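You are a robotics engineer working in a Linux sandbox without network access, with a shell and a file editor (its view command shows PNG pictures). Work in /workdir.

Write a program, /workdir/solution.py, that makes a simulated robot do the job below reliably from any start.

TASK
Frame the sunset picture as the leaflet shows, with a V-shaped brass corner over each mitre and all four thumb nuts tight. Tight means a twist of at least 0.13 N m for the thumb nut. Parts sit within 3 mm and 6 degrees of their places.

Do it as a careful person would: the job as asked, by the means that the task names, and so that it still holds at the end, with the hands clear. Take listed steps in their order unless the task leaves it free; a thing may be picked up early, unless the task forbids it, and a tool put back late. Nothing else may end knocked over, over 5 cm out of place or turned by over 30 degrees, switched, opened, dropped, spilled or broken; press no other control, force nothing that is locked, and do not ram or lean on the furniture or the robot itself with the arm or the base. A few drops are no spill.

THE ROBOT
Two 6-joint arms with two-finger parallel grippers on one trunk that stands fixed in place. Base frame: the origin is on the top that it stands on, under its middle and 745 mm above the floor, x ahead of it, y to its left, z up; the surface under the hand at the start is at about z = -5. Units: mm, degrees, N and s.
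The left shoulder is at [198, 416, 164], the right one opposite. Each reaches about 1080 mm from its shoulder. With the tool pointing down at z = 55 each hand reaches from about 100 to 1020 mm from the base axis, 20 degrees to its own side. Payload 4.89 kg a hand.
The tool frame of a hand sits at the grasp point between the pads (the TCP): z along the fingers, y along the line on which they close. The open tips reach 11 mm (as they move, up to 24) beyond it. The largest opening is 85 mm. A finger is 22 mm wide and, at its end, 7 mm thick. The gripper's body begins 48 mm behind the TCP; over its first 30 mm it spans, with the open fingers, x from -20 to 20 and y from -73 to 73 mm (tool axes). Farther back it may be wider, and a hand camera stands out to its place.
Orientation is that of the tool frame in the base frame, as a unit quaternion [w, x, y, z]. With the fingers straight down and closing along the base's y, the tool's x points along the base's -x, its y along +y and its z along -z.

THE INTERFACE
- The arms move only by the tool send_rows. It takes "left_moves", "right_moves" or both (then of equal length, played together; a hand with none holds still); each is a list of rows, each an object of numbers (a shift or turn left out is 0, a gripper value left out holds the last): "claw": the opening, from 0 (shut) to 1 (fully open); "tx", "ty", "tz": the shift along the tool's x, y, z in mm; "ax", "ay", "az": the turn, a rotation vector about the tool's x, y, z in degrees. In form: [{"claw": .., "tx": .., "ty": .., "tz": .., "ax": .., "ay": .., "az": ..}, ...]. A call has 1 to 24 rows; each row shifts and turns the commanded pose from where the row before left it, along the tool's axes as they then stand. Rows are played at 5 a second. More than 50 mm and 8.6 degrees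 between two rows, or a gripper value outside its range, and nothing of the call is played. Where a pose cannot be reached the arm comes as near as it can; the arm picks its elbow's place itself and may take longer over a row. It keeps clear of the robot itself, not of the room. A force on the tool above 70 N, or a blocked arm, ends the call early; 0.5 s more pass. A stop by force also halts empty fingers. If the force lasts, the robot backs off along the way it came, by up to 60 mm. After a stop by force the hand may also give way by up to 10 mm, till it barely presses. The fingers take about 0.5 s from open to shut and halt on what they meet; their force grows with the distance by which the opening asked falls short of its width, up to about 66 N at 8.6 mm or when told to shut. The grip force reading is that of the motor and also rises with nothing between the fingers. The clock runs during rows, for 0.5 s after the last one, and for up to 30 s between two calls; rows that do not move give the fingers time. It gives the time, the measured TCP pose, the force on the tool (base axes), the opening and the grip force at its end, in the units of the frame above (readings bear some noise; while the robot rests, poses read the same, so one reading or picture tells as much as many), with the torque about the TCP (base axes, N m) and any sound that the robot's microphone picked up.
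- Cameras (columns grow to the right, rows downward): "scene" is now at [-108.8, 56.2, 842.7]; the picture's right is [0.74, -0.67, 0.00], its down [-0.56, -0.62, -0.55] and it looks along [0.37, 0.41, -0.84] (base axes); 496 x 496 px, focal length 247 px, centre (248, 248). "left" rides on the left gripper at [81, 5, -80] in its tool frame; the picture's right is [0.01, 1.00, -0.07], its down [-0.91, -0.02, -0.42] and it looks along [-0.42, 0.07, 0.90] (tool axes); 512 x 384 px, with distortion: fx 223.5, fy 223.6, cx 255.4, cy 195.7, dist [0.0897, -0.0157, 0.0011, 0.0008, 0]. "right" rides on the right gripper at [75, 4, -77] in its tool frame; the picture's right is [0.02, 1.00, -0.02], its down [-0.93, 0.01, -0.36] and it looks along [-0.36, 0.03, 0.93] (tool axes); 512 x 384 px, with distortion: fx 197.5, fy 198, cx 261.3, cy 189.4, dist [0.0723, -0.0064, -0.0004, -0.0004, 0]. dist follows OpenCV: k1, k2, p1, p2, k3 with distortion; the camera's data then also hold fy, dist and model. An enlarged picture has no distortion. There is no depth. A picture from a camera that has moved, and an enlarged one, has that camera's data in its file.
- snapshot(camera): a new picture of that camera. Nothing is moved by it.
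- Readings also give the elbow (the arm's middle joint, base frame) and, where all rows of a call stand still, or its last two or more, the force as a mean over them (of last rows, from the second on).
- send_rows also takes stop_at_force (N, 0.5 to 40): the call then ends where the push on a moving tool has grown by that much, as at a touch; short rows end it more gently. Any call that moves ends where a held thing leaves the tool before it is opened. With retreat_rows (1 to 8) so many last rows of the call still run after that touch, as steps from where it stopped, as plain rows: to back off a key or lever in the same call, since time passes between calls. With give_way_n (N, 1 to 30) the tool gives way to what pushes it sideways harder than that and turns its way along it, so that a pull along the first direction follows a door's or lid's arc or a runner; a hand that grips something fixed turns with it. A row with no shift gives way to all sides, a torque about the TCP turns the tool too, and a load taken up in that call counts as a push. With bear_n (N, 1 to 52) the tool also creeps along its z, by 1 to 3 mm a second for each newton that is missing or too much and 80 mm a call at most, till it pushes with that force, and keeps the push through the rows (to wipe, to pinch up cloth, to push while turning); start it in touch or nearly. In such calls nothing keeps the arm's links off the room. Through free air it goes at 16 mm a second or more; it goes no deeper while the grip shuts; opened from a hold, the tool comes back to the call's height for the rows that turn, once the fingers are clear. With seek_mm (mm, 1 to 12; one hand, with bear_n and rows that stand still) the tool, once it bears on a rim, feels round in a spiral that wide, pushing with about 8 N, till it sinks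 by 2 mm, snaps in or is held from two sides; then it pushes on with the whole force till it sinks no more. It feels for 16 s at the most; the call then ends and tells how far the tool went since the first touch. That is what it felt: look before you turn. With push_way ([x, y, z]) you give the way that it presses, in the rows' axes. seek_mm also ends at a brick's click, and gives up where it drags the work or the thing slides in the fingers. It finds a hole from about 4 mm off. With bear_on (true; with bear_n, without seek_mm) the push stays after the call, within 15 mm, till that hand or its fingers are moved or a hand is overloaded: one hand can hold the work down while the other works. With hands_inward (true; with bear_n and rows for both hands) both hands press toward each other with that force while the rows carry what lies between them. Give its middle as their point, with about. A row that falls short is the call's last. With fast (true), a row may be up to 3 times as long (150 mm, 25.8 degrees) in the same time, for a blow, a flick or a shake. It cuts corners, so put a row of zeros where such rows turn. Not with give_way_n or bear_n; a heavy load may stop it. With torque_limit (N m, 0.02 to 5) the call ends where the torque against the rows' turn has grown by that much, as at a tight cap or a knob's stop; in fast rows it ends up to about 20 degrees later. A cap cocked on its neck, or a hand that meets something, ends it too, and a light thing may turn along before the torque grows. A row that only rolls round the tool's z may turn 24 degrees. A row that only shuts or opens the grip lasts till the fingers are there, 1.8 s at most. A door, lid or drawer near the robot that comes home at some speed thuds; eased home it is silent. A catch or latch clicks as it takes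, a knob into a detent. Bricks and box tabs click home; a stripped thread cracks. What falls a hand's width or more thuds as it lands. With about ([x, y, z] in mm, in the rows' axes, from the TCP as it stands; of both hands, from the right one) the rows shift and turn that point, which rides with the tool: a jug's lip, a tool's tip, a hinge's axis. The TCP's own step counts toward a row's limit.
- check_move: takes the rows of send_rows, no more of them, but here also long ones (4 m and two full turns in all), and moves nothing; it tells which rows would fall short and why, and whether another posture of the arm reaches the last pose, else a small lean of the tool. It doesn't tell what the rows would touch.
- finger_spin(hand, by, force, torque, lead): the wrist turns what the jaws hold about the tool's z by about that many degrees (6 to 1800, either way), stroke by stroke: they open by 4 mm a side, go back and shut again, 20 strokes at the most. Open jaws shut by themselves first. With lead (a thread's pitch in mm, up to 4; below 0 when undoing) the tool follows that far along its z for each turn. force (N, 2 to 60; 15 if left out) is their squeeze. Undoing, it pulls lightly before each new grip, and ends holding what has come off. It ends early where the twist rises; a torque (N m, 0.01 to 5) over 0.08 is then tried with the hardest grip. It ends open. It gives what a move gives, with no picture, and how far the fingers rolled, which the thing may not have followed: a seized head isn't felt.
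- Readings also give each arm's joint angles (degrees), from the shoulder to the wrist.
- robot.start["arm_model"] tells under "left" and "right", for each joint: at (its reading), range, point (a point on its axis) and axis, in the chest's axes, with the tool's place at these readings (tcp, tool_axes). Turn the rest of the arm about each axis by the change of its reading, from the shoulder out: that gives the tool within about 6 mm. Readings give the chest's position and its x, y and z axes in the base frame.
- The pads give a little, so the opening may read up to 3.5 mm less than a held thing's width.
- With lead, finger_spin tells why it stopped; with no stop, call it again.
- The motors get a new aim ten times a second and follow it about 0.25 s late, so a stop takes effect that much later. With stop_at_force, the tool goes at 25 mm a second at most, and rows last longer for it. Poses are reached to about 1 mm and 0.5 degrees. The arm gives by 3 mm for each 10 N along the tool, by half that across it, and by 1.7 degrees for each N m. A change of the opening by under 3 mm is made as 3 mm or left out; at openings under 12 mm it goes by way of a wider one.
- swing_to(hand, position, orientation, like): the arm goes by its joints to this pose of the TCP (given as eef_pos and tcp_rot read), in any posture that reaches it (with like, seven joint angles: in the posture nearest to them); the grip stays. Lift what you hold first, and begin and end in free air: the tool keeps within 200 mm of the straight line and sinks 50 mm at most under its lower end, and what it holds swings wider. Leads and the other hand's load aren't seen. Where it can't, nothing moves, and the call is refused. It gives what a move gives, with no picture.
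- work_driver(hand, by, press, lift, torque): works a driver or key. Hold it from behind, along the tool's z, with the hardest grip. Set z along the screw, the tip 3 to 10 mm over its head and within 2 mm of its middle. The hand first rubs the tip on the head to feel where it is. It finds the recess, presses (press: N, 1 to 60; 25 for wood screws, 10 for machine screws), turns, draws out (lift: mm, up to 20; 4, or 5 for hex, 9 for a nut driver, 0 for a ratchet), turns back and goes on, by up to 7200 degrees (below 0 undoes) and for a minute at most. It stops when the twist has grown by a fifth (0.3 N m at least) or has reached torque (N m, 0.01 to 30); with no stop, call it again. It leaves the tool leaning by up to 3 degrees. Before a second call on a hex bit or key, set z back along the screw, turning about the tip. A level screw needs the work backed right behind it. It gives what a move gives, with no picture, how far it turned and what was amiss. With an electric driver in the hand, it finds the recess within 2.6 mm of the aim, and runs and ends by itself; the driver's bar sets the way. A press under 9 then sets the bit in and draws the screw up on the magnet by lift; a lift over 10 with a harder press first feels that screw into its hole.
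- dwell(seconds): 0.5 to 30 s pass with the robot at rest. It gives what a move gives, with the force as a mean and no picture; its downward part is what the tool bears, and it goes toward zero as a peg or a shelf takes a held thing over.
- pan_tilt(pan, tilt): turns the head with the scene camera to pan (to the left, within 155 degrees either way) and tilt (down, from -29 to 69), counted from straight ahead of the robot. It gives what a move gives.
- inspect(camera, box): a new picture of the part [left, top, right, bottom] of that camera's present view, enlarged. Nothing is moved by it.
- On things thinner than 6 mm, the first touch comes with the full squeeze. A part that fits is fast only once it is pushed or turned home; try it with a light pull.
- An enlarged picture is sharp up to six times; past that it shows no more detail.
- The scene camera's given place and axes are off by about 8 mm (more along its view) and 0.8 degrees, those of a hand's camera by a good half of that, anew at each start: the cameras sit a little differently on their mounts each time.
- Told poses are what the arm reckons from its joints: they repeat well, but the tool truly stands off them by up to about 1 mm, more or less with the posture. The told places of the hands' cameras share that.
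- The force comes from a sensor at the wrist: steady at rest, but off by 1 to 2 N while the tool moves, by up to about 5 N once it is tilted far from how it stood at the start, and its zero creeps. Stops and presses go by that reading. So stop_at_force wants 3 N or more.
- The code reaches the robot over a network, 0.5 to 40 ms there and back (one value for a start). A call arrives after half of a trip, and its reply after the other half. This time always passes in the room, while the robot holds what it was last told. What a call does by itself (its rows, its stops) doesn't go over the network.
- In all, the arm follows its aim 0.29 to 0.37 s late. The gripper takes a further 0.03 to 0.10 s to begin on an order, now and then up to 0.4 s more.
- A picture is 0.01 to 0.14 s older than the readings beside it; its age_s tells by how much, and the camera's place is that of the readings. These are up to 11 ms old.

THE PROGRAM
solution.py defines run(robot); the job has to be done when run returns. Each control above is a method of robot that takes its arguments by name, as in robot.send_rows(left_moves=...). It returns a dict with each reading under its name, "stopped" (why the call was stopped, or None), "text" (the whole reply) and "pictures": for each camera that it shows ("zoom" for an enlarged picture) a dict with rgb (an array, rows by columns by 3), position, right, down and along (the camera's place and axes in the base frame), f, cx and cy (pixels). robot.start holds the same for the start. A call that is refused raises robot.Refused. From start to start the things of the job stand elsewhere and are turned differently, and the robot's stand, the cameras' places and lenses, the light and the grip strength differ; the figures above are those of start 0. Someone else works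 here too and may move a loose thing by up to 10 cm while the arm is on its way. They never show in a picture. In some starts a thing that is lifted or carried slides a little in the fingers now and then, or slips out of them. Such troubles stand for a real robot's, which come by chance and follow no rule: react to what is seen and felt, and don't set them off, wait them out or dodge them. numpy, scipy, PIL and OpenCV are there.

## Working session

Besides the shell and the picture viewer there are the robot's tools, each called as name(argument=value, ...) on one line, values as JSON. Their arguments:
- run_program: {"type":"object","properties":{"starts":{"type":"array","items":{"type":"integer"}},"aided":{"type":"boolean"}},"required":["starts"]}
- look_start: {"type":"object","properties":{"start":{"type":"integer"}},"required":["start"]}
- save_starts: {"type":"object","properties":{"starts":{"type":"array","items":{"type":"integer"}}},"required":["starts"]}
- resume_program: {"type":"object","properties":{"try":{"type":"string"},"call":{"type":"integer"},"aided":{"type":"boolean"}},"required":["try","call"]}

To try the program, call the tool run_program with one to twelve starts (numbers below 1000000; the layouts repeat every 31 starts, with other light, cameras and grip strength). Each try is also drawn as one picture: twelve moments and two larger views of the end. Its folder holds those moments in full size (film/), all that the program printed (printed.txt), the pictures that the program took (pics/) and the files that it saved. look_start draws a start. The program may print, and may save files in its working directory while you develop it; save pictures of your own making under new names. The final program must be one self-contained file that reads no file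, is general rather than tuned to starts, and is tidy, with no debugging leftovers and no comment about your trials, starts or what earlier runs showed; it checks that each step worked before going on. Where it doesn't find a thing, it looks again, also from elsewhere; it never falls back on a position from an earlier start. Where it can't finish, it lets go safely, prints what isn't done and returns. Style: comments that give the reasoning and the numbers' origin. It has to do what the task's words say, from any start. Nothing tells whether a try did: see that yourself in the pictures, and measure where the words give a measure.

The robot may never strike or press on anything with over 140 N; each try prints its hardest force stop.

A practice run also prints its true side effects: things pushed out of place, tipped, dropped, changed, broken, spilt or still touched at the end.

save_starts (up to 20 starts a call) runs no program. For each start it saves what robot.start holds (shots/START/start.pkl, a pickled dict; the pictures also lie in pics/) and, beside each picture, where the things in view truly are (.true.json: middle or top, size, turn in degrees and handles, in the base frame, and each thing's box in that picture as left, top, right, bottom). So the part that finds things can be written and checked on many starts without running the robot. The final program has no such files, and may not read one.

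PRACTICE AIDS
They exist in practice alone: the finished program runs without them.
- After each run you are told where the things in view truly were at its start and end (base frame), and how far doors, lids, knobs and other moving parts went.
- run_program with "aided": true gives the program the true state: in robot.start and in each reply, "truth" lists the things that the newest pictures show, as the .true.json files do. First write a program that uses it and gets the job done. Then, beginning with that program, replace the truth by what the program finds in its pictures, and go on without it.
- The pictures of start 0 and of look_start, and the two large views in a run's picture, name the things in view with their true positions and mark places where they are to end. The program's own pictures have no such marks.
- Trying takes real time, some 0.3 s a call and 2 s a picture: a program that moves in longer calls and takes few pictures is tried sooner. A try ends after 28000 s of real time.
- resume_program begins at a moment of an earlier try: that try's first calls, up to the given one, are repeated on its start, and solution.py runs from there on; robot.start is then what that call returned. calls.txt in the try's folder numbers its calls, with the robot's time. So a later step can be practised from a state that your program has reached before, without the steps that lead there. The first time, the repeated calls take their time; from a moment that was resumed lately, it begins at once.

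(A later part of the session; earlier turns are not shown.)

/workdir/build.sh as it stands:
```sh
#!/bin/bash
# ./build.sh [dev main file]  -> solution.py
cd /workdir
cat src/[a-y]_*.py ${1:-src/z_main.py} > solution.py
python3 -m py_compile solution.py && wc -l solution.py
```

```bash
cd /workdir && ls && wc -l src/*.py && cat dev/b.sh && cat dev/ed.py
```

```text
__pycache__
build.sh
dev
old
pics
runs
shots
solution.py
src
start0
   107 src/a_head.py
   257 src/b_arm.py
   215 src/c_camera.py
   133 src/d_parts.py
   328 src/e_cell.py
   335 src/f_find.py
   175 src/g_survey.py
   393 src/h_sheets.py
   374 src/i_flat.py
   146 src/j_nuts.py
   240 src/k_fallen.py
    80 src/l_sheetfall.py
    38 src/z_main.py
  2821 total
#!/bin/bash
# dev/b.sh [last step] [attempts] [resume dir] [resume step]
cd /workdir; { cat src/z_main.py dev/devlib.py dev/tail.py; echo "LAST = ${1:-99}"; echo "ATTEMPTS = ${2:-4}"; if [ -n "$3" ]; then echo "RESUME = ('$3', $4)"; grep "STEP $4\b" runs/$3/log.txt >&2; else echo "RESUME = None"; fi; } > dev/_m.py; ./build.sh dev/_m.py
import glob
def sub(old, new, count=1):
    hits = [(f, open(f).read()) for f in sorted(glob.glob('/workdir/src/*.py') + ['/workdir/dev/devlib.py', '/workdir/dev/tail.py'])]
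    hits = [(f, s) for f, s in hits if old in s]
    n = sum(s.count(old) for f, s in hits)
    assert n == count, (n, old[:80])
    for f, s in hits: open(f, 'w').write(s.replace(old, new))
def block(first, until, new):
    """replace from `first` up to (not including) `until`"""
    hits = [(f, open(f).read()) for f in sorted(glob.glob('/workdir/src/*.py'))]
    hits = [(f, s) for f, s in hits if first in s]
    assert len(hits) == 1 and hits[0][1].count(first) == 1, first
    f, s = hits[0]; a = s.index(first); b = s.index(until, a + 1) if until else len(s)
    open(f, 'w').write(s[:a] + new + s[b:])
```

```bash
cd /workdir && python3 dev/final.py && cat src/h_sheets.py
```

```text
lines 2785 long 0
unused top []
unused attr set() []
shadows in shift {'z'}
shadows in lying {'z'}
shadows in __init__ {'z'}
shadows in pose {'z'}
shadows in polygon {'z'}
shadows in circle {'z'}
shadows in leaflet_distance {'z'}
shadows in slide_frame {'z'}
shadows in solids_of {'z'}
shadows in resting {'z'}

# ---------------------------------------------------------------------------------------------------------------------
# Taking up, pressing home and letting go

BULGE = 105.0  # an arm's base overhangs what lies closer to its axis than this, so that has to be drawn out first


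def nearest_spoke(cell, points):
    """The shortest of the level ways from a base's axis to one of these points."""
    spokes = [(point - arm.chain.base)[:2] for point in points for arm in (cell.left, cell.right)]
    return min(spokes, key=np.linalg.norm)


def drawn_back(tool, height):
    """The tool drawn back along its axis till it is so much higher. A leaning hand thus gets in under an overhang."""
    return tool @ shift(z=height / tool[2, 2])


def take_up(cell, arm, part, width, pose):
    """Shuts the fingers on a part at this pose and lifts it. The pads give by up to 3.5 mm; empty ones shut to 1 mm."""
    def holds():
        return max(1.2, width - 3.5) < arm.opening < width + 2.5

    arm.grip(0)
    log('grip', part.kind, arm.opening, width)
    if not holds():
        if part.kind == 'corner' and 2 < arm.opening < 6:  # they have stood it on edge, so they lay it over again
            arm.grip(13)
            arm.lower(shift(z=22) @ arm.aim @ shift(y=25), force=5)
        raise Trouble(f'the fingers missed the {part.kind}')
    arm.held, arm.hold, arm.source = part, inverse(pose) @ arm.aim, pose
    cell.parts.remove(part)
    spoke = nearest_spoke(cell, apply(arm.aim, np.r_[arm.load, [[-17, 0, 24], [17, 0, 24]]]))  # the tips, with a margin
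    if np.linalg.norm(spoke) < BULGE:
        arm.rise(7)
        arm.line(shift(*BULGE * unit(spoke) - spoke, 3) @ arm.aim, 6)
    arm.rise(40)
    if not holds():
        raise Trouble(f'the {part.kind} slipped from the fingers')


def ease_home(arm, height, force):
    """Wiggles in growing circles until the tool gets under this height."""
    for radius in (0.4, 1.2, 2.2, 3.2):
        arm.rub([apply(turn('z', angle), [radius, 0, 0]) for angle in range(0, 720, 60)] + [(0, 0)], force)
        log('wiggle', radius, arm.pose[2, 3] - height + 1.8, arm.force)
        if arm.pose[2, 3] < height:
            break


def note_seated(cell, part, seat):
    part.seat, part.pose = seat, cell.panel.pose @ seat
    cell.parts.append(part)


def fingertips(cell, places, yaws=(0, 90, 180, 270)):
    """An arm, and its shut tool's poses with the tips' lowest edge at these places; no poses if they are out of reach.
    The tool takes the nearest of the turns that leaves the arm room, and leans from or toward the base if need be."""
    options = itertools.product((0, 15, -15, 30, -30), cell.arms)
    for lean, arm in sorted(options, key=lambda option: abs(option[0]) + 20 * (option[1] is not cell.working)):
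        heading = turn('z', cell.heading(arm, places[0][:3, 3]))
        tilt, runs = heading @ turn('y', lean) @ inverse(heading), []
        for yaw in yaws:
            tool = tilt @ lying(0, 0, tip_reach(0), yaw_of(places[0]) + yaw) @ DOWN
            lowest = np.clip(-8 * tool[2, :2], -1, 1) * TIPS
            runs.append([shift(*place[:3, 3]) @ tool @ shift(*-lowest) for place in places])
        for tools in sorted(runs, key=lambda tools: apart(tools[0], arm.aim)[1]):
            if cell.ease(arm, [*tools, shift(z=50) @ tools[0]]) > 3:
                cell.change_to(arm)
                return arm, tools
    return cell.working, []


def feel(cell, place):
    """How much higher than this place the shut fingers touch something; not a number if it is out of reach."""
    arm, tools = fingertips(cell, [place])
    if not tools:
        return np.nan
    cell.travel(arm, shift(z=38) @ tools[0], opening=0)
    arm.lower(shift(z=-6) @ tools[0], force=3)
    height = arm.pose[2, 3] - tools[0][2, 3]
    log('touch', height, round(tilt_of(tools[0])))
    arm.rise(40)
    return height


def feels_wrong(cell, place):
    """Whether the fingers touch more than 2 mm off this height, twice: the sensor's noise can end a touch early."""
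    return all(abs(feel(cell, place)) > 2 for _ in range(2))


def lies_flat(cell, part, places):
    """Feels at these places whether a sheet lies flat between the pins."""
    tops = [part.pose @ shift(*place, THICKNESS[part.kind] * part.scale) for place in places]
    part.done = not any(feels_wrong(cell, top) for top in tops)
    return part.done


def let_go(cell, arm):
    """Puts what the hand still holds back where it was taken, or else straight down, and lifts the hand clear.
    What has slipped out is noted as lying under the hand, to be looked for from there."""
    arm.play([arm.aim] * 2)
    part = arm.held
    if part and arm.reading('grip_force') > 5 and arm.opening > 1.2:
        try:
            cell.travel(arm, shift(z=42) @ arm.source @ arm.hold)
        except (NoWay, Blocked):
            print('There is no way back, so the part is set down here.')
        arm.lower(cell.raised(arm, shift(z=-500) @ arm.aim, -3))
    elif part:
        cell.astray.add(part.kind)
    if part:
        centre = apply(arm.pose, arm.load.mean(0))
        arm.held, part.pose = None, arm.source
        if part.kind not in THICKNESS:
            part.pose = lying(*part.pose[:3, 3], yaw_of(arm.pose @ inverse(arm.hold)))
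        if part.kind not in UPRIGHT:
            part.pose = shift(*(centre - part.centre)[:2]) @ part.pose
        elif np.linalg.norm((centre - cell.slot)[:2]) > 60:  # any nearer, it may be back in its slot
            part.pose = lying(*centre[:2], cell.table, 0)
        cell.parts.insert(0, part)
    if arm.lowered:
        arm.grip(min(85, arm.opening + 10))
        arm.rise(50)


# ---------------------------------------------------------------------------------------------------------------------
# Picture and pane. They stand upright and can only be held by their top edge, but the gripper is too thick to lay them
# flat. So the foot is set down against the far pins, and the sheet is let down leaning on the lower finger.

SLANT = 55.0  # degrees from the level; the wrist then stays well over the table
BITE = 18.0  # of the fingers over the top edge
OVERHANG = 58.0  # of the sheet's end toward the camera, which stands 75 to 81 out and so sees the foot's corner


def edge_grip(part, end, overhang=OVERHANG):
    """The tool's pose on a sheet's top (+y) edge, near its +x or -x end."""
    a, b = np.array(SHEET) * part.scale
    thickness = THICKNESS[part.kind] * part.scale
    return (shift(end * (a - overhang), b - BITE + tip_reach(thickness), thickness / 2)
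            @ turn('x', 90) @ turn('z', 90 - 90 * end))


def turned_over(part):
    return part.pose @ shift(z=THICKNESS[part.kind] * part.scale) @ turn('y', 180)


def tipped(part, place, angle, gap):
    """A sheet's pose when it is tipped up about its -y edge, that edge being `gap` short of its place."""
    b = SHEET[1] * part.scale
    return place @ shift(y=gap - b) @ turn('x', angle) @ shift(y=b)


def shows_print(cell, picture, part):
    """Above zero if the sunset faces the camera: the warmth scatters by 0.25 or more over it, by 0.05 over its back."""
    inside = ground_grid(part.pose, np.arange(-70, 71, 5.0), np.arange(-45, 46, 5.0))
    values, seen = sample(picture, tones_of(cell, picture), inside)
    return seen.mean() * (values[seen, 1].std() - 0.13) if seen.any() else 0


def look_at_picture(cell, arm):
    """Finds the upright picture anew from either side, and which side is printed."""
    if not cell.loose('picture'):
        take_stock(cell, survey(cell))
    part = cell.loose('picture')[0]
    top, yaw, pictures = apply(part.pose, [0, SHEET[1], 0]), yaw_of(part.pose), []
    for side in (-1, 1):
        yaws = sorted(yaw + np.array([0, 180]), key=lambda each: -np.cos(np.radians(each - yaw_of(arm.aim @ DOWN))))
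        pictures += cell.view(arm, top + side * 85 * part.pose[:3, 2], 210,
                              directions_of([*yaws, yaw + 90 * side, yaw - 90 * side], (10, -10, 30, -30)))
    found = picture_candidates(cell, pictures, top)
    if not found or found[0][0] < 0.3 * trust(cell, 'picture', found[0][1]):
        raise cell.forget(part, 'is not where it seemed to be')
    log('picture', P(found[0][1]), found[0][0])
    note_picture(cell, found[0][1])
    part, printed, wood = cell.loose('picture')[0], 0, 0
    rack_top = part.pose @ shift(y=(RACK[2] - SLOT_FLOOR - SHEET[1]) * cell.scale) @ turn('x', 90)
    for picture in pictures:
        aside = apply(inverse(part.pose), picture.place)[2]
        printed += aside * shows_print(cell, picture, part)
        beside = ground_grid(rack_top, np.arange(-35, 36, 5.0), np.sign(aside) * np.arange(29, 56, 2.0))
        values, seen = sample(picture, likeness(tones_of(cell, picture), TONES['pine'][0]), beside)
        wood += np.sign(aside) * np.mean(seen * (values - 0.4))  # the rack goes on only toward its second slot
    log('printed', printed, 'wood', wood)
    if abs(wood) > 0.3:
        cell.parts.remove(cell.loose('pane')[int(wood < 0)])
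    if printed < 0:
        part.pose = turned_over(part)
    return part


def look_at_pane(cell):
    """The pane is found by the rack, which shows through it: it stands in the slot in which the picture did not."""
    s = cell.scale
    pictures = cell.view(cell.left, np.r_[cell.slot[:2], cell.table], 360)
    found = [(mark, pose) for mark, pose in candidates(cell, pictures, 'rack', cell.slot)
             if np.linalg.norm(pose[:2, 3] - cell.slot[:2]) < 90]
    if not found or found[0][0] < 0.08:
        raise Trouble('the rack is not in sight')
    log('rack', P(found[0][1]), found[0][0])
    middle = found[0][1] @ shift(0, THICKNESS['pane'] / 2 * s, (SLOT_FLOOR + SHEET[1]) * s)
    slots = [middle @ shift(y=side * SLOT_GAP / 2 * s) @ turn('x', 90) for side in (-1, 1)]
    part = Part('pane', max(slots, key=lambda pose: np.linalg.norm(pose[:3, 3] - cell.slot)), s)
    cell.parts = [other for other in cell.parts if other.kind != 'pane'] + [part]
    cell.choose_parking()
    return part


def tipping_way(part, place, bar):
    """A carried sheet's poses from upright to its slant. Upright, its foot is over the near or the far bar of the
    mount, or over the bare panel beside that, so that it shows against a plain ground."""
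    inside = BAR['mount'] / (2 if part.kind == 'pane' else 1)
    first = (SHEET[1] + bar * (SHEET[1] - inside) + THICKNESS[part.kind] / 2) * part.scale
    return [shift(z=45) @ tipped(part, place, angle, gap) for angle, gap in np.linspace((90, first), (SLANT, 28), 7)]


def plan_sheet(cell, part, holds):
    """One of the ways to hold a sheet, the way round in which to lay it, and the bar over which to bring it. A hold is
    its ease and cost, the arm, the sheet's pose with the side that goes up, the end, and the tool's offset there."""
    plans = []
    for hold, seat, bar in itertools.product(holds, seats_of(part.kind, part.scale)[0], (-1, 1)):
        taking, cost, arm, _, end, offset = hold[:6]
        grip, place = edge_grip(part, end) @ offset, cell.panel.pose @ seat
        laying = [each @ grip for each in (*tipping_way(part, place, bar)[::2], tipped(part, place, SLANT, 3))]
        near_edge = apply(place, [0, SHEET[1] * part.scale, 0])
        laying.append(shift(*near_edge - apply(laying[-1], [0, 0, 24])) @ laying[-1])
        laying = [shift(*-35 * end * place[:3, 0]) @ laying[0], *laying, laying[-1] @ shift(z=-50)]
        eases = taking, cell.ease(arm, laying) if taking > 0 else 0
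        if min(eases) > 0:
            plans.append((min(*eases, 15) + 0.01 * sum(eases) - cost - bar, hold[2:], seat, bar))
    log('plans', [(round(plan[0]), plan[1][2], plan[1][4:], plan[3]) for plan in best_first(plans)[:3]], len(plans))
    if not plans:
        raise Trouble(f'the {part.kind} cannot be brought to the panel')
    return best_first(plans)[cell.attempt // 2 % len(plans)][1:]


def take_from_rack(cell, arm, kind):
    part = look_at_picture(cell, arm) if kind == 'picture' else look_at_pane(cell)
    sides, holds = [part.pose] + [turned_over(part)] * (kind == 'pane'), []
    # A lean toward the sheet's end keeps the shoulder off a rack close by, or brings a far one within reach.
    for pose, end, lean in itertools.product(sides, (1, -1), (0, 15, 25)):
        ease = cell.ease(arm, [shift(z=BITE + 25) @ pose @ edge_grip(part, end) @ turn('y', -lean)])
        holds.append((ease, lean / 3, arm, pose, end, turn('y', -lean)))
    (_, part.pose, end, offset), seat, bar = plan_sheet(cell, part, holds)
    tool = part.pose @ edge_grip(part, end) @ offset
    cell.travel(arm, shift(z=BITE + 25) @ tool, opening=30)
    if arm.lower(tool, force=5, step=5):
        raise Trouble(f'the fingers met something over the {kind}')
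    take_up(cell, arm, part, THICKNESS[kind] * part.scale, part.pose)
    return end, offset, seat, bar


def foot_depth(part):
    """From the TCP to the foot of a held sheet."""
    return tip_reach(THICKNESS[part.kind]) - BITE + 2 * SHEET[1] * part.scale


def foot_corner(picture, tool, part):
    """How far from the tool's axis the held sheet's foot ends, or None if that doesn't show.

    The camera sees the sheet edge-on, as a wedge whose tip is this corner; the background there has to be plain."""
    xs, ys = OVERHANG + np.arange(-12, 24, 0.25), np.arange(-4, 4.1, 0.25)
    pixels = picture.project(ground_grid(tool @ shift(z=foot_depth(part)), xs, ys))[0]
    strips = cv2.blur(picture.colours(pixels), (1, 9))[4:-4]
    slope = 4 * np.linalg.norm(gaussian_filter1d(strips, 2, axis=1, order=1), axis=2).max(0)  # grey levels a mm
    least = max(7, 0.75 * slope.max())  # the grain reaches 5; nearer the hand, its shadow may cross the wedge
    peaks = np.flatnonzero((slope == maximum_filter(slope, 9)) & (slope > least))
    log('peaks', xs[peaks], slope[peaks], np.median(slope), slope.max())
    return xs[peaks[-1]] if len(peaks) else None


def finger_under(part, place, tool, opening, angle, gap, bite):
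    """This slanted tool, shifted so that a tipped sheet's top edge rests on its lower pad, `bite` from the tip."""
    pose = inverse(place) @ tool
    edge = apply(tipped(part, np.eye(4), angle, gap), [0, SHEET[1] * part.scale, 0])
    way, normal = unit(pose[:3, 2] * [0, 1, 1]), pose[:3, 1] * np.sign(pose[2, 1])
    pose[1:3, 3] = (edge + (bite - tip_reach(opening)) * way + opening / 2 * normal)[1:]
    return place @ pose


def let_down(arm, part, place):
    """Opens the fingers and lowers the leaning sheet on the lower one, which then draws out from under it."""
    length, thickness = 2 * SHEET[1] * part.scale, THICKNESS[part.kind] * part.scale
    opening = 38.0  # the upper finger then clears the sheet when it lies flat
    tool_at = functools.partial(finger_under, part, place, arm.aim, opening)
    arm.held = None
    arm.play([arm.aim] * 3, opening)
    first = SLANT - np.degrees((opening - thickness) / 2 / length)
    # On the way down the finger pushes the foot up to the far pins; the near edge passes the pins' tips at 10 degrees.
    steps = [*np.linspace((first, thickness, BITE - 2), (22, thickness, 12), 7)[1:], (22, 0, 12), (22, -3, 12),
             (21, -3, 12), (18, -2, 11), (15, -1, 10), (13, 0, 9), (11, 0, 8), (9, 0, 7), (7, 0, 6)]
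    arm.play([tool_at(*step) for step in steps], stop_at_force=15)
    arm.lower(tool_at(2, 0, 5), force=3)
    arm.play([shift(*(out * place[:3, 1] + [0, 0, 1])) @ arm.aim for out in range(0, 11, 2)])
    arm.line(arm.aim @ shift(z=-50))


def stand_on_panel(cell, arm, end, offset, seat, bar, squared):
    """Measures the panel and the held sheet, and lowers that onto its foot at a slant. Returns its intended pose."""
    part, s = arm.held, cell.scale
    for _ in range(3):
        cell.travel(arm, tipping_way(part, cell.panel.pose @ seat, bar)[0] @ shift(x=-35 * end) @ arm.hold)
        picture = cell.look(arm)
        if measure_panel(cell, [picture], cell.panel.pose, (4, 2.5, 1.5)):
            break
        find_panel_again(cell, arm)
    else:
        raise Trouble('the back panel cannot be measured')
    corner = apply(arm.pose @ inverse(arm.hold), [end * SHEET[0] * s, -SHEET[1] * s, 0])
    overhang = foot_corner(cell.enlarge(arm, picture, corner, 25), arm.pose @ inverse(offset), part) or OVERHANG
    # The sheet was taken to within a few mm. If its foot is farther off, it has swung in the fingers, mostly outward.
    swing = 0 if squared else overhang - np.clip(overhang, OVERHANG - 4, OVERHANG + 1)
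    arm.hold = edge_grip(part, end, overhang - swing) @ turn('y', -np.degrees(swing / foot_depth(part))) @ offset
    place = cell.panel.pose @ seat
    standing = tipped(part, place, SLANT, THICKNESS[part.kind] * s * np.sin(np.radians(SLANT)) + 1)
    arm.play([pose @ arm.hold for pose in tipping_way(part, place, bar)[1:]])
    arm.settle(standing @ shift(y=45) @ arm.hold)
    arm.lower(standing @ shift(y=-12) @ arm.hold, force=3)
    return standing


def square_up(cell, arm, end, offset, seat, bar):
    """Stands the held sheet upright on the panel, with its ends between pin and stud. It settles on its foot between
    the opened fingers and is then taken anew. Returns the tool's new offset."""
    part, place = arm.held, cell.panel.pose @ seat
    gap = SHEET[1] + bar * (SHEET[1] - BAR['spacer']) + THICKNESS[part.kind] / 2
    tool = tipped(part, place, 90, gap * cell.scale) @ edge_grip(part, end)
    arm.line(shift(z=55) @ tool @ offset, 15)
    arm.lower(shift(z=-12) @ tool @ offset, force=3)
    early = max(0, (arm.pose - tool @ offset)[2, 3])
    # If it has swung, it stands on its far corner and would drop out of open fingers, so it is pressed down about that.
    arm.lower(shift(*early * (0.8 * end * place[:3, 0] - [0, 0, 1])) @ arm.aim, force=15)
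    log('square', early, (arm.pose - tool @ offset)[2, 3], arm.force)
    offset = shift(z=-offset[2, 3]) @ offset
    arm.grip(13)
    arm.hold = edge_grip(part, end) @ offset
    arm.lower(shift(z=(tool - arm.aim)[2, 3]) @ arm.aim, force=8)
    arm.grip(0)
    if arm.opening < 1.2:
        raise Slipped(f'the {part.kind} slipped from the fingers')
    arm.rise(45)
    return offset


def set_sheet_in(cell, arm, end, offset, seat, bar):
    """Lays the held sheet between the pins. If its foot touches early or late, it has slid or swung unseen."""
    part = arm.held
    for squared in range(4):
        standing = stand_on_panel(cell, arm, end, offset, seat, bar, squared)
        early = (inverse(standing) @ arm.pose @ inverse(arm.hold))[1, 3]
        log('foot short', early)
        if abs(early) < (3.5, 5.5, 5.5, np.inf)[squared]:
            break
        arm.line(standing @ shift(y=55) @ arm.hold, 10)
        offset = square_up(cell, arm, end, offset, seat, bar)
    note_seated(cell, part, seat)
    let_down(arm, part, part.pose)


def nudge_in(cell, part, length):
    """A sheet that is a few mm off rides on the pins with one edge, which is then 16 mm or more up. So it is drawn
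    toward its low side, where the other pins stop it just as it drops in. False if no such slope is felt."""
    top = part.pose @ shift(z=THICKNESS[part.kind] * part.scale)
    ways = np.array([(1, 0), (0, 1), (-1, 0), (0, -1)])
    heights = np.array([feel(cell, top @ shift(*way * SHEET / 2)) for way in ways])
    log('nudge', heights)
    cell.pane_rides = part.kind == 'pane' and np.any(heights > 2)
    rise = top[:3, :2] @ (heights @ ways)
    arm, tools = fingertips(cell, [top])
    if not (tools and heights.min() > -2 and np.linalg.norm(rise) > 3):
        return False
    cell.travel(arm, shift(z=38) @ tools[0], opening=0)
    arm.lower(tools[0], force=3)
    arm.rub([-share * length * unit(rise) for share in (0, 0, *np.linspace(0, 1, 12))], force=5)
    log('rubbed', arm.pose[2, 3] - tools[0][2, 3], arm.force)
    arm.rise(45)
    return True


def lay_sheet(cell, kind):
    if not cell.seated(kind):
        cell.change_to(cell.left)  # the rack stands at the kit's left end
        in_rack = cell.attempt < 2 and all(part.stands for part in cell.loose(kind))
        fallen = None if in_rack else find_fallen_sheet(cell, kind)
        if not cell.seated(kind):
            plan = scoop_up(cell, fallen) if fallen else take_from_rack(cell, cell.left, kind)
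            set_sheet_in(cell, cell.working, *plan)
    cell.choose_parking()
    part, nudges = cell.seated(kind)[0], 0
    while not lies_flat(cell, part, [(0, 30), (0, -30)]):
        nudges += 1
        if nudges > 3 or not nudge_in(cell, part, 8 * nudges):
            raise cell.unseat(part, 'does not lie flat on the panel')
```

```bash
cd /workdir && cat src/a_head.py src/b_arm.py
```

```text
"""Frames the sunset picture as the leaflet shows it.

The leaflet's order: picture (face up), spacer, window mount and pane between the back panel's pins, the four rails
onto the pins, a brass corner over each mitre, a thumb nut on each stud.

Units are mm, degrees, N and N m. A pose is a 4 x 4 matrix in the base frame.
"""
import contextlib
import copy
import functools
import itertools

import cv2
import numpy as np
from scipy.ndimage import gaussian_filter1d, maximum_filter
from scipy.optimize import least_squares
from scipy.spatial.transform import Rotation


class Trouble(Exception):
    """A step did not work out; the text says how."""


class Blocked(Trouble):
    """An arm has stopped short."""


class Slipped(Trouble):
    """What a hand held has left it."""


class NoWay(Trouble):
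    """An arm cannot get to a pose; it has not moved."""


# ---------------------------------------------------------------------------------------------------------------------
# Poses

def turn(axis, degrees):
    """The pose that turns about the x, y or z axis."""
    pose = np.eye(4)
    i, j = {'x': (1, 2), 'y': (2, 0), 'z': (0, 1)}[axis]
    c, s = np.cos(np.radians(degrees)), np.sin(np.radians(degrees))
    pose[i, i], pose[i, j], pose[j, i], pose[j, j] = c, -s, s, c
    return pose


def shift(x=0.0, y=0.0, z=0.0):
    pose = np.eye(4)
    pose[:3, 3] = x, y, z
    return pose


def motion(six):
    """The pose of a shift (first three numbers) and a rotation vector in degrees (last three)."""
    pose = shift(*six[:3])
    pose[:3, :3] = cv2.Rodrigues(np.radians(np.asarray(six[3:], float)))[0]
    return pose


def six_of(pose):
    return np.r_[pose[:3, 3], np.degrees(Rotation.from_matrix(pose[:3, :3]).as_rotvec())]


def inverse(pose):
    back = np.eye(4)
    back[:3, :3] = pose[:3, :3].T
    back[:3, 3] = -back[:3, :3] @ pose[:3, 3]
    return back


def apply(pose, points):
    return np.asarray(points, float) @ pose[:3, :3].T + pose[:3, 3]


def yaw_of(pose):
    return np.degrees(np.arctan2(pose[1, 0], pose[0, 0]))


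def tilt_of(pose):
    return np.degrees(np.arccos(min(1.0, abs(pose[2, 2]))))


def lying(x, y, z, yaw):
    return shift(x, y, z) @ turn('z', yaw)


def apart(a, b):
    """Distance and angle between two poses."""
    six = six_of(inverse(a) @ b)
    return np.linalg.norm(six[:3]), np.linalg.norm(six[3:])


def between(a, b, share):
    return a @ motion(share * six_of(inverse(a) @ b))


def unit(vector):
    return vector / np.maximum(np.linalg.norm(vector, axis=-1, keepdims=True), 1e-9)


def box_corners(low, high):
    return np.array(list(itertools.product(*zip(low, high))), float)


DOWN = turn('y', 180)  # the tool pointing down, its camera on the -x side


# ---------------------------------------------------------------------------------------------------------------------
# The arms

LANDING = np.array([0.3, 0.3, 0.3, 0.1, 0.1, 0.1])  # the scatter of the pose read about the pose commanded
NOTHING = np.zeros((0, 3))
TIPS = (11.0, 7.0)  # half the size of the shut finger tips, along the tool's x and y


def tip_reach(opening):
    """How far the finger tips reach beyond the TCP: they swing on 57 mm links, from 11 mm (open) to 24 mm (shut)."""
    return np.sqrt(57.15 ** 2 - (opening / 2 - 4.9) ** 2) - 32.7


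class Chain:
    """An arm's kinematics from robot.start['arm_model'], and its links as rows of spheres."""

    def __init__(self, model, chest):
        used = [i for i, axis in enumerate(model['axis']) if np.any(axis)]
        self.used = used
        self.at = np.array(model['at'])[used]
        self.range = np.array(model['range'])[used]
        self.points = apply(chest, model['point'])[used]
        self.axes = unit(np.array(model['axis'])[used] @ chest[:3, :3].T)
        u, _, vt = np.linalg.svd(np.array(model['tool_axes']).T)
        self.tool = shift(*model['tcp'])
        self.tool[:3, :3] = u @ vt
        self.tool = chest @ self.tool
        self.base = self.points[0]
        self.roll_sign = np.sign(self.axes[5] @ self.tool[:3, 2])
        # The joint housings and tubes, with radii as the scene camera shows them.
        base, shoulder, elbow, wrist1, wrist2, flange = self.points
        side = unit(shoulder - base)
        wrist3 = flange - 100 * self.tool[:3, 2]
        tubes = [(0, base - [0, 0, 100], base + [0, 0, 20], 66), (0, base, shoulder + 20 * side, 62),
                 (1, shoulder, elbow + 131 * side, 52), (2, elbow + 150 * side, elbow, 58), (2, elbow, wrist1, 42),
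                 (3, wrist1 - 20 * side, wrist2, 42), (4, wrist2, wrist3, 42),
                 (5, wrist3 - 20 * self.tool[:3, 2], flange + 35 * self.tool[:3, 2], 42)]
        balls = [(link, a + share * (b - a), radius) for link, a, b, radius in tubes
                 for share in np.linspace(0, 1, 2 + int(np.linalg.norm(b - a) / radius))]
        # The knuckles (73 mm to either side) and the hand camera on its bracket.
        hand = [((0, y, z), 22) for y in (-50, -25, 0, 25, 50) for z in (-75, -50)]
        hand += [((x, y, z), 24) for x, z in ((55, -115), (84, -100)) for y in (-10, 15)]
        balls += [(5, apply(self.tool, point), radius) for point, radius in hand]
        self.link, self.centres, self.radii = (np.array(column) for column in zip(*balls))
        self.swings = np.linalg.norm((self.centres - base)[:, :2], axis=1) > 1

    def links(self, joints):
        poses, pose = [], np.eye(4)
        for point, axis, angle in zip(self.points, self.axes, np.radians(joints - self.at)):
            step = np.eye(4)
            step[:3, :3] = cv2.Rodrigues(axis * angle)[0]
            step[:3, 3] = point - step[:3, :3] @ point
            pose = pose @ step
            poses.append(pose)
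        return np.array(poses)

    def forward(self, joints):
        return self.links(joints)[-1] @ self.tool

    def spheres(self, joints):
        poses = self.links(joints)[self.link]
        return np.einsum('nij,nj->ni', poses[:, :3, :3], self.centres) + poses[:, :3, 3]

    def follow(self, pose, joints):
        """The joint angles for a pose, by damped Newton steps from nearby ones; None where it is out of reach."""
        joints = np.array(joints, float)
        for _ in range(30):
            links = self.links(joints)
            tool = links[-1] @ self.tool
            error = np.r_[pose[:3, 3] - tool[:3, 3], 200 * cv2.Rodrigues(pose[:3, :3] @ tool[:3, :3].T)[0].ravel()]
            if np.linalg.norm(error) < 0.02:
                return joints
            axes = np.einsum('nij,nj->ni', links[:, :3, :3], self.axes)
            points = np.einsum('nij,nj->ni', links[:, :3, :3], self.points) + links[:, :3, 3]
            jacobian = np.c_[np.cross(axes, tool[:3, 3] - points), 200 * axes].T
            step = np.degrees(np.linalg.solve(jacobian.T @ jacobian + 10 * np.eye(6), jacobian.T @ error))
            joints += step * min(1, 25 / np.abs(step).max())
        return None

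    def solve(self, pose):
        """The joint angles for a pose with the elbow up and the wrist over the tool, or None."""
        joints = np.array([0, 0, 100, 100, 90, 0.0])
        wrist = pose[:3, 3] - 242 * pose[:3, 2] - self.base
        here = self.forward(joints)[:3, 3] - self.base
        swing = np.degrees(np.arctan2(wrist[1], wrist[0]) - np.arctan2(here[1], here[0]))
        joints[0] = (swing * self.axes[0, 2] + 180) % 360 - 180
        joints[5] = self.roll_sign * yaw_of(inverse(self.forward(joints)) @ pose)
        joints = self.follow(pose, joints)
        if joints is None:
            return None
        joints[5] = (joints[5] + 180) % 360 - 180
        return joints if self.slack(joints) > 0 else None

    def slack(self, joints):
        """Degrees to the nearest joint limit, less a margin. A stretched elbow and a flat wrist count as limits, and
        so do the angles at which check_move has the arm meet itself: 159 at the elbow, -58 at the shoulder."""
        limits = np.minimum(joints - self.range[:, 0], self.range[:, 1] - joints).min() - 4
        return min(limits, joints[2] - 25, 70 - abs(joints[4] - 90), 2 * (158 - joints[2]), joints[1] + 55)


class Arm:
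    """One arm: its last readings, the pose last commanded (rows count from that one) and what it holds."""

    def __init__(self, cell, name):
        start = cell.robot.start
        chest = shift(*start['chest position'])
        chest[:3, :3] = np.array(start['chest axes']).T
        self.cell, self.name = cell, name
        self.chain = Chain(start['arm_model'][name], chest)
        self.aim, self.doubt = self.pose, np.diag(LANDING ** 2)
        self.parking = self.joints
        self.held = self.hold = self.source = None  # the part in the fingers, the tool's pose on it, and where it lay
        self.barred = []  # joint angles at which the robot would not let the arm go on
        self.lowered = False  # whether the fingers are down among things
        self.mounts = []  # the camera's told pose on the tool, once for each picture
        self.camera_error = np.zeros(6)
        self.calibrated = False
        self.note_mount(start['pictures'][name])

    def reading(self, what):
        return self.cell.readings[f'{self.name}_{what}']

    @property
    def pose(self):
        w, x, y, z = self.reading('tcp_rot')
        pose = shift(*self.reading('eef_pos'))
        pose[:3, :3] = Rotation.from_quat([x, y, z, w]).as_matrix()
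        return pose

    @property
    def joints(self):
        return np.array(self.reading('joint angles'))[self.chain.used]

    @property
    def force(self):
        return np.array(self.reading('force'))

    @property
    def torque(self):
        return np.array(self.reading('wrist_torque'))

    @property
    def opening(self):
        return self.reading('opening')

    @property
    def load(self):
        """Points on what the hand holds, in the tool frame."""
        return apply(inverse(self.hold), self.held.hull()) if self.held else NOTHING

    def note_mount(self, data):
        self.mounts.append(inverse(self.pose) @ told_pose(data))

    @property
    def mount(self):
        """The told pose of the camera on the tool. The mean evens out the rounding of the tool's quaternion."""
        first = self.mounts[0]
        return first @ motion(np.median([six_of(inverse(first) @ mount) for mount in self.mounts], axis=0))

    def rows(self, poses):
        """Rows from the commanded pose through these poses, and where they end. A step too long for a row is split.

        Rows are rounded to 0.1 mm and degrees, so each one takes up what the rounding of the last has left over."""
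        rows, here = [], self.aim
        for pose in poses:
            distance, angle = apart(here, pose)
            count, first = int(max(distance / 49, angle / 8.3)) + 1, here
            for i in range(1, count + 1):
                step = np.round(six_of(inverse(here) @ between(first, pose, i / count)), 1)
                rows.append(dict(zip(('tx', 'ty', 'tz', 'ax', 'ay', 'az'), step.tolist())))
                here = here @ motion(step)
        return rows, here

    def send(self, rows, **options):
        """Plays rows. True if the force or torque limit that was asked for ended them; any other stop is trouble."""
        reply = self.cell.call('send_rows', **{f'{self.name}_moves': rows}, **options)
        stopped = reply['stopped'] or ''
        if 'out of reach' in reply['text']:
            self.barred.append(self.joints)
            stopped = stopped or 'a pose is out of reach'
        if stopped:
            self.reset_aim()
        if stopped and 'asked' not in stopped:
            raise (Slipped if 'left the tool' in stopped else Blocked)(f'the {self.name} arm: {stopped}')
        return bool(stopped)

    def play(self, poses, opening=None, **options):
        """Moves through the poses, one row each. True if a touch ended the move."""
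        rows, end = self.rows(poses)
        path = sum(abs(row[key]) for row in rows for key in ('tx', 'ty', 'tz'))
        if opening is not None:
            rows[0]['claw'] = float(np.clip(opening / 85, 0, 1))
        if any(self.send(rows[i:i + 24], **options) for i in range(0, len(rows), 24)):
            return True
        back = inverse(end) @ self.aim
        self.aim = end
        # The commanded pose is never told, and 0.1 degrees of error in it grow to 1 mm over a long move. So a Kalman
        # filter corrects it from each landing in free air.
        carry = np.kron(np.eye(2), back[:3, :3])
        carry[:3, 3:] = np.radians(np.cross(back[:3, 3], back[:3, :3].T).T)
        self.doubt = carry @ self.doubt @ carry.T + np.diag(LANDING ** 2) / 25
        error = six_of(inverse(self.aim) @ self.pose)
        if path > 50 and not options and np.max(np.abs(error) / LANDING) > 8:  # a stop under load has thrown it off
            self.reset_aim()
        elif path > 2 and not options:
            gain = self.doubt @ np.linalg.inv(self.doubt + np.diag(LANDING ** 2))
            self.aim, self.doubt = self.aim @ motion(gain @ error), self.doubt - gain @ self.doubt
        return False

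    def reset_aim(self):
        """After a stop the robot counts from where the tool stands."""
        self.aim, self.doubt = self.pose, np.diag(LANDING ** 2)

    def line(self, goal, step=30.0, **options):
        """Moves straight to the goal in rows of this many mm."""
        distance, angle = apart(self.aim, goal)
        count = int(max(distance / step, angle / min(8, step))) + 1
        return self.play([between(self.aim, goal, (i + 1) / count) for i in range(count)], **options)

    def rise(self, height):
        """Straight up, gently at first."""
        self.play([shift(z=height * share) @ self.aim for share in (0.06, 0.18, 0.36, 0.64, 1)])
        self.lowered = False

    def lower(self, goal, force=4.0, step=3.0):
        """Moves straight to the goal unless something is touched; the tool then barely presses on that."""
        self.lowered = True
        return self.line(goal, step, stop_at_force=force)

    def grip(self, opening):
        self.play([self.aim], opening=opening)

    def settle(self, goal):
        """Goes to a pose in free air. The joints stick within 0.5 mm, so a poor landing is made anew from aside."""
        self.line(goal)
        for attempt in range(3):
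            if np.hypot(*(inverse(goal) @ self.pose)[:2, 3]) < 0.45 + 0.1 * attempt:
                break
            self.play([goal @ shift(2, 2 - 4 * (attempt % 2), -2), goal, goal])

    def roll(self, angle, advance=0.0, **options):
        """Advances along the tool, then turns the last joint to this angle in the 24 degree rows allowed for that."""
        degrees = angle - self.chain.roll_sign * self.joints[5]
        count = int(abs(degrees) / 23.9) + 1
        step = round(degrees / count, 1)
        self.aim = self.aim @ lying(0, 0, advance, step * count)
        return self.send([{'tz': advance}] + [{'az': step}] * count, **options)

    def rub(self, shifts, force):
        """Bears down with this force while it goes through level shifts from where it stands."""
        start = self.aim
        way = {'push_way': np.round(-start[2, :3], 3).tolist()} if tilt_of(start) > 5 else {}
        self.play([shift(*each) @ start for each in ((0, 0), *shifts, shifts[-1])], bear_n=force, **way)
        # The push stays on after the call, and the arm gives 0.3 mm for each newton of it.
        self.aim = shift(*shifts[-1][:2], self.pose[2, 3] - 0.3 * force - start[2, 3]) @ start
        self.doubt[2, 2] += 1
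```

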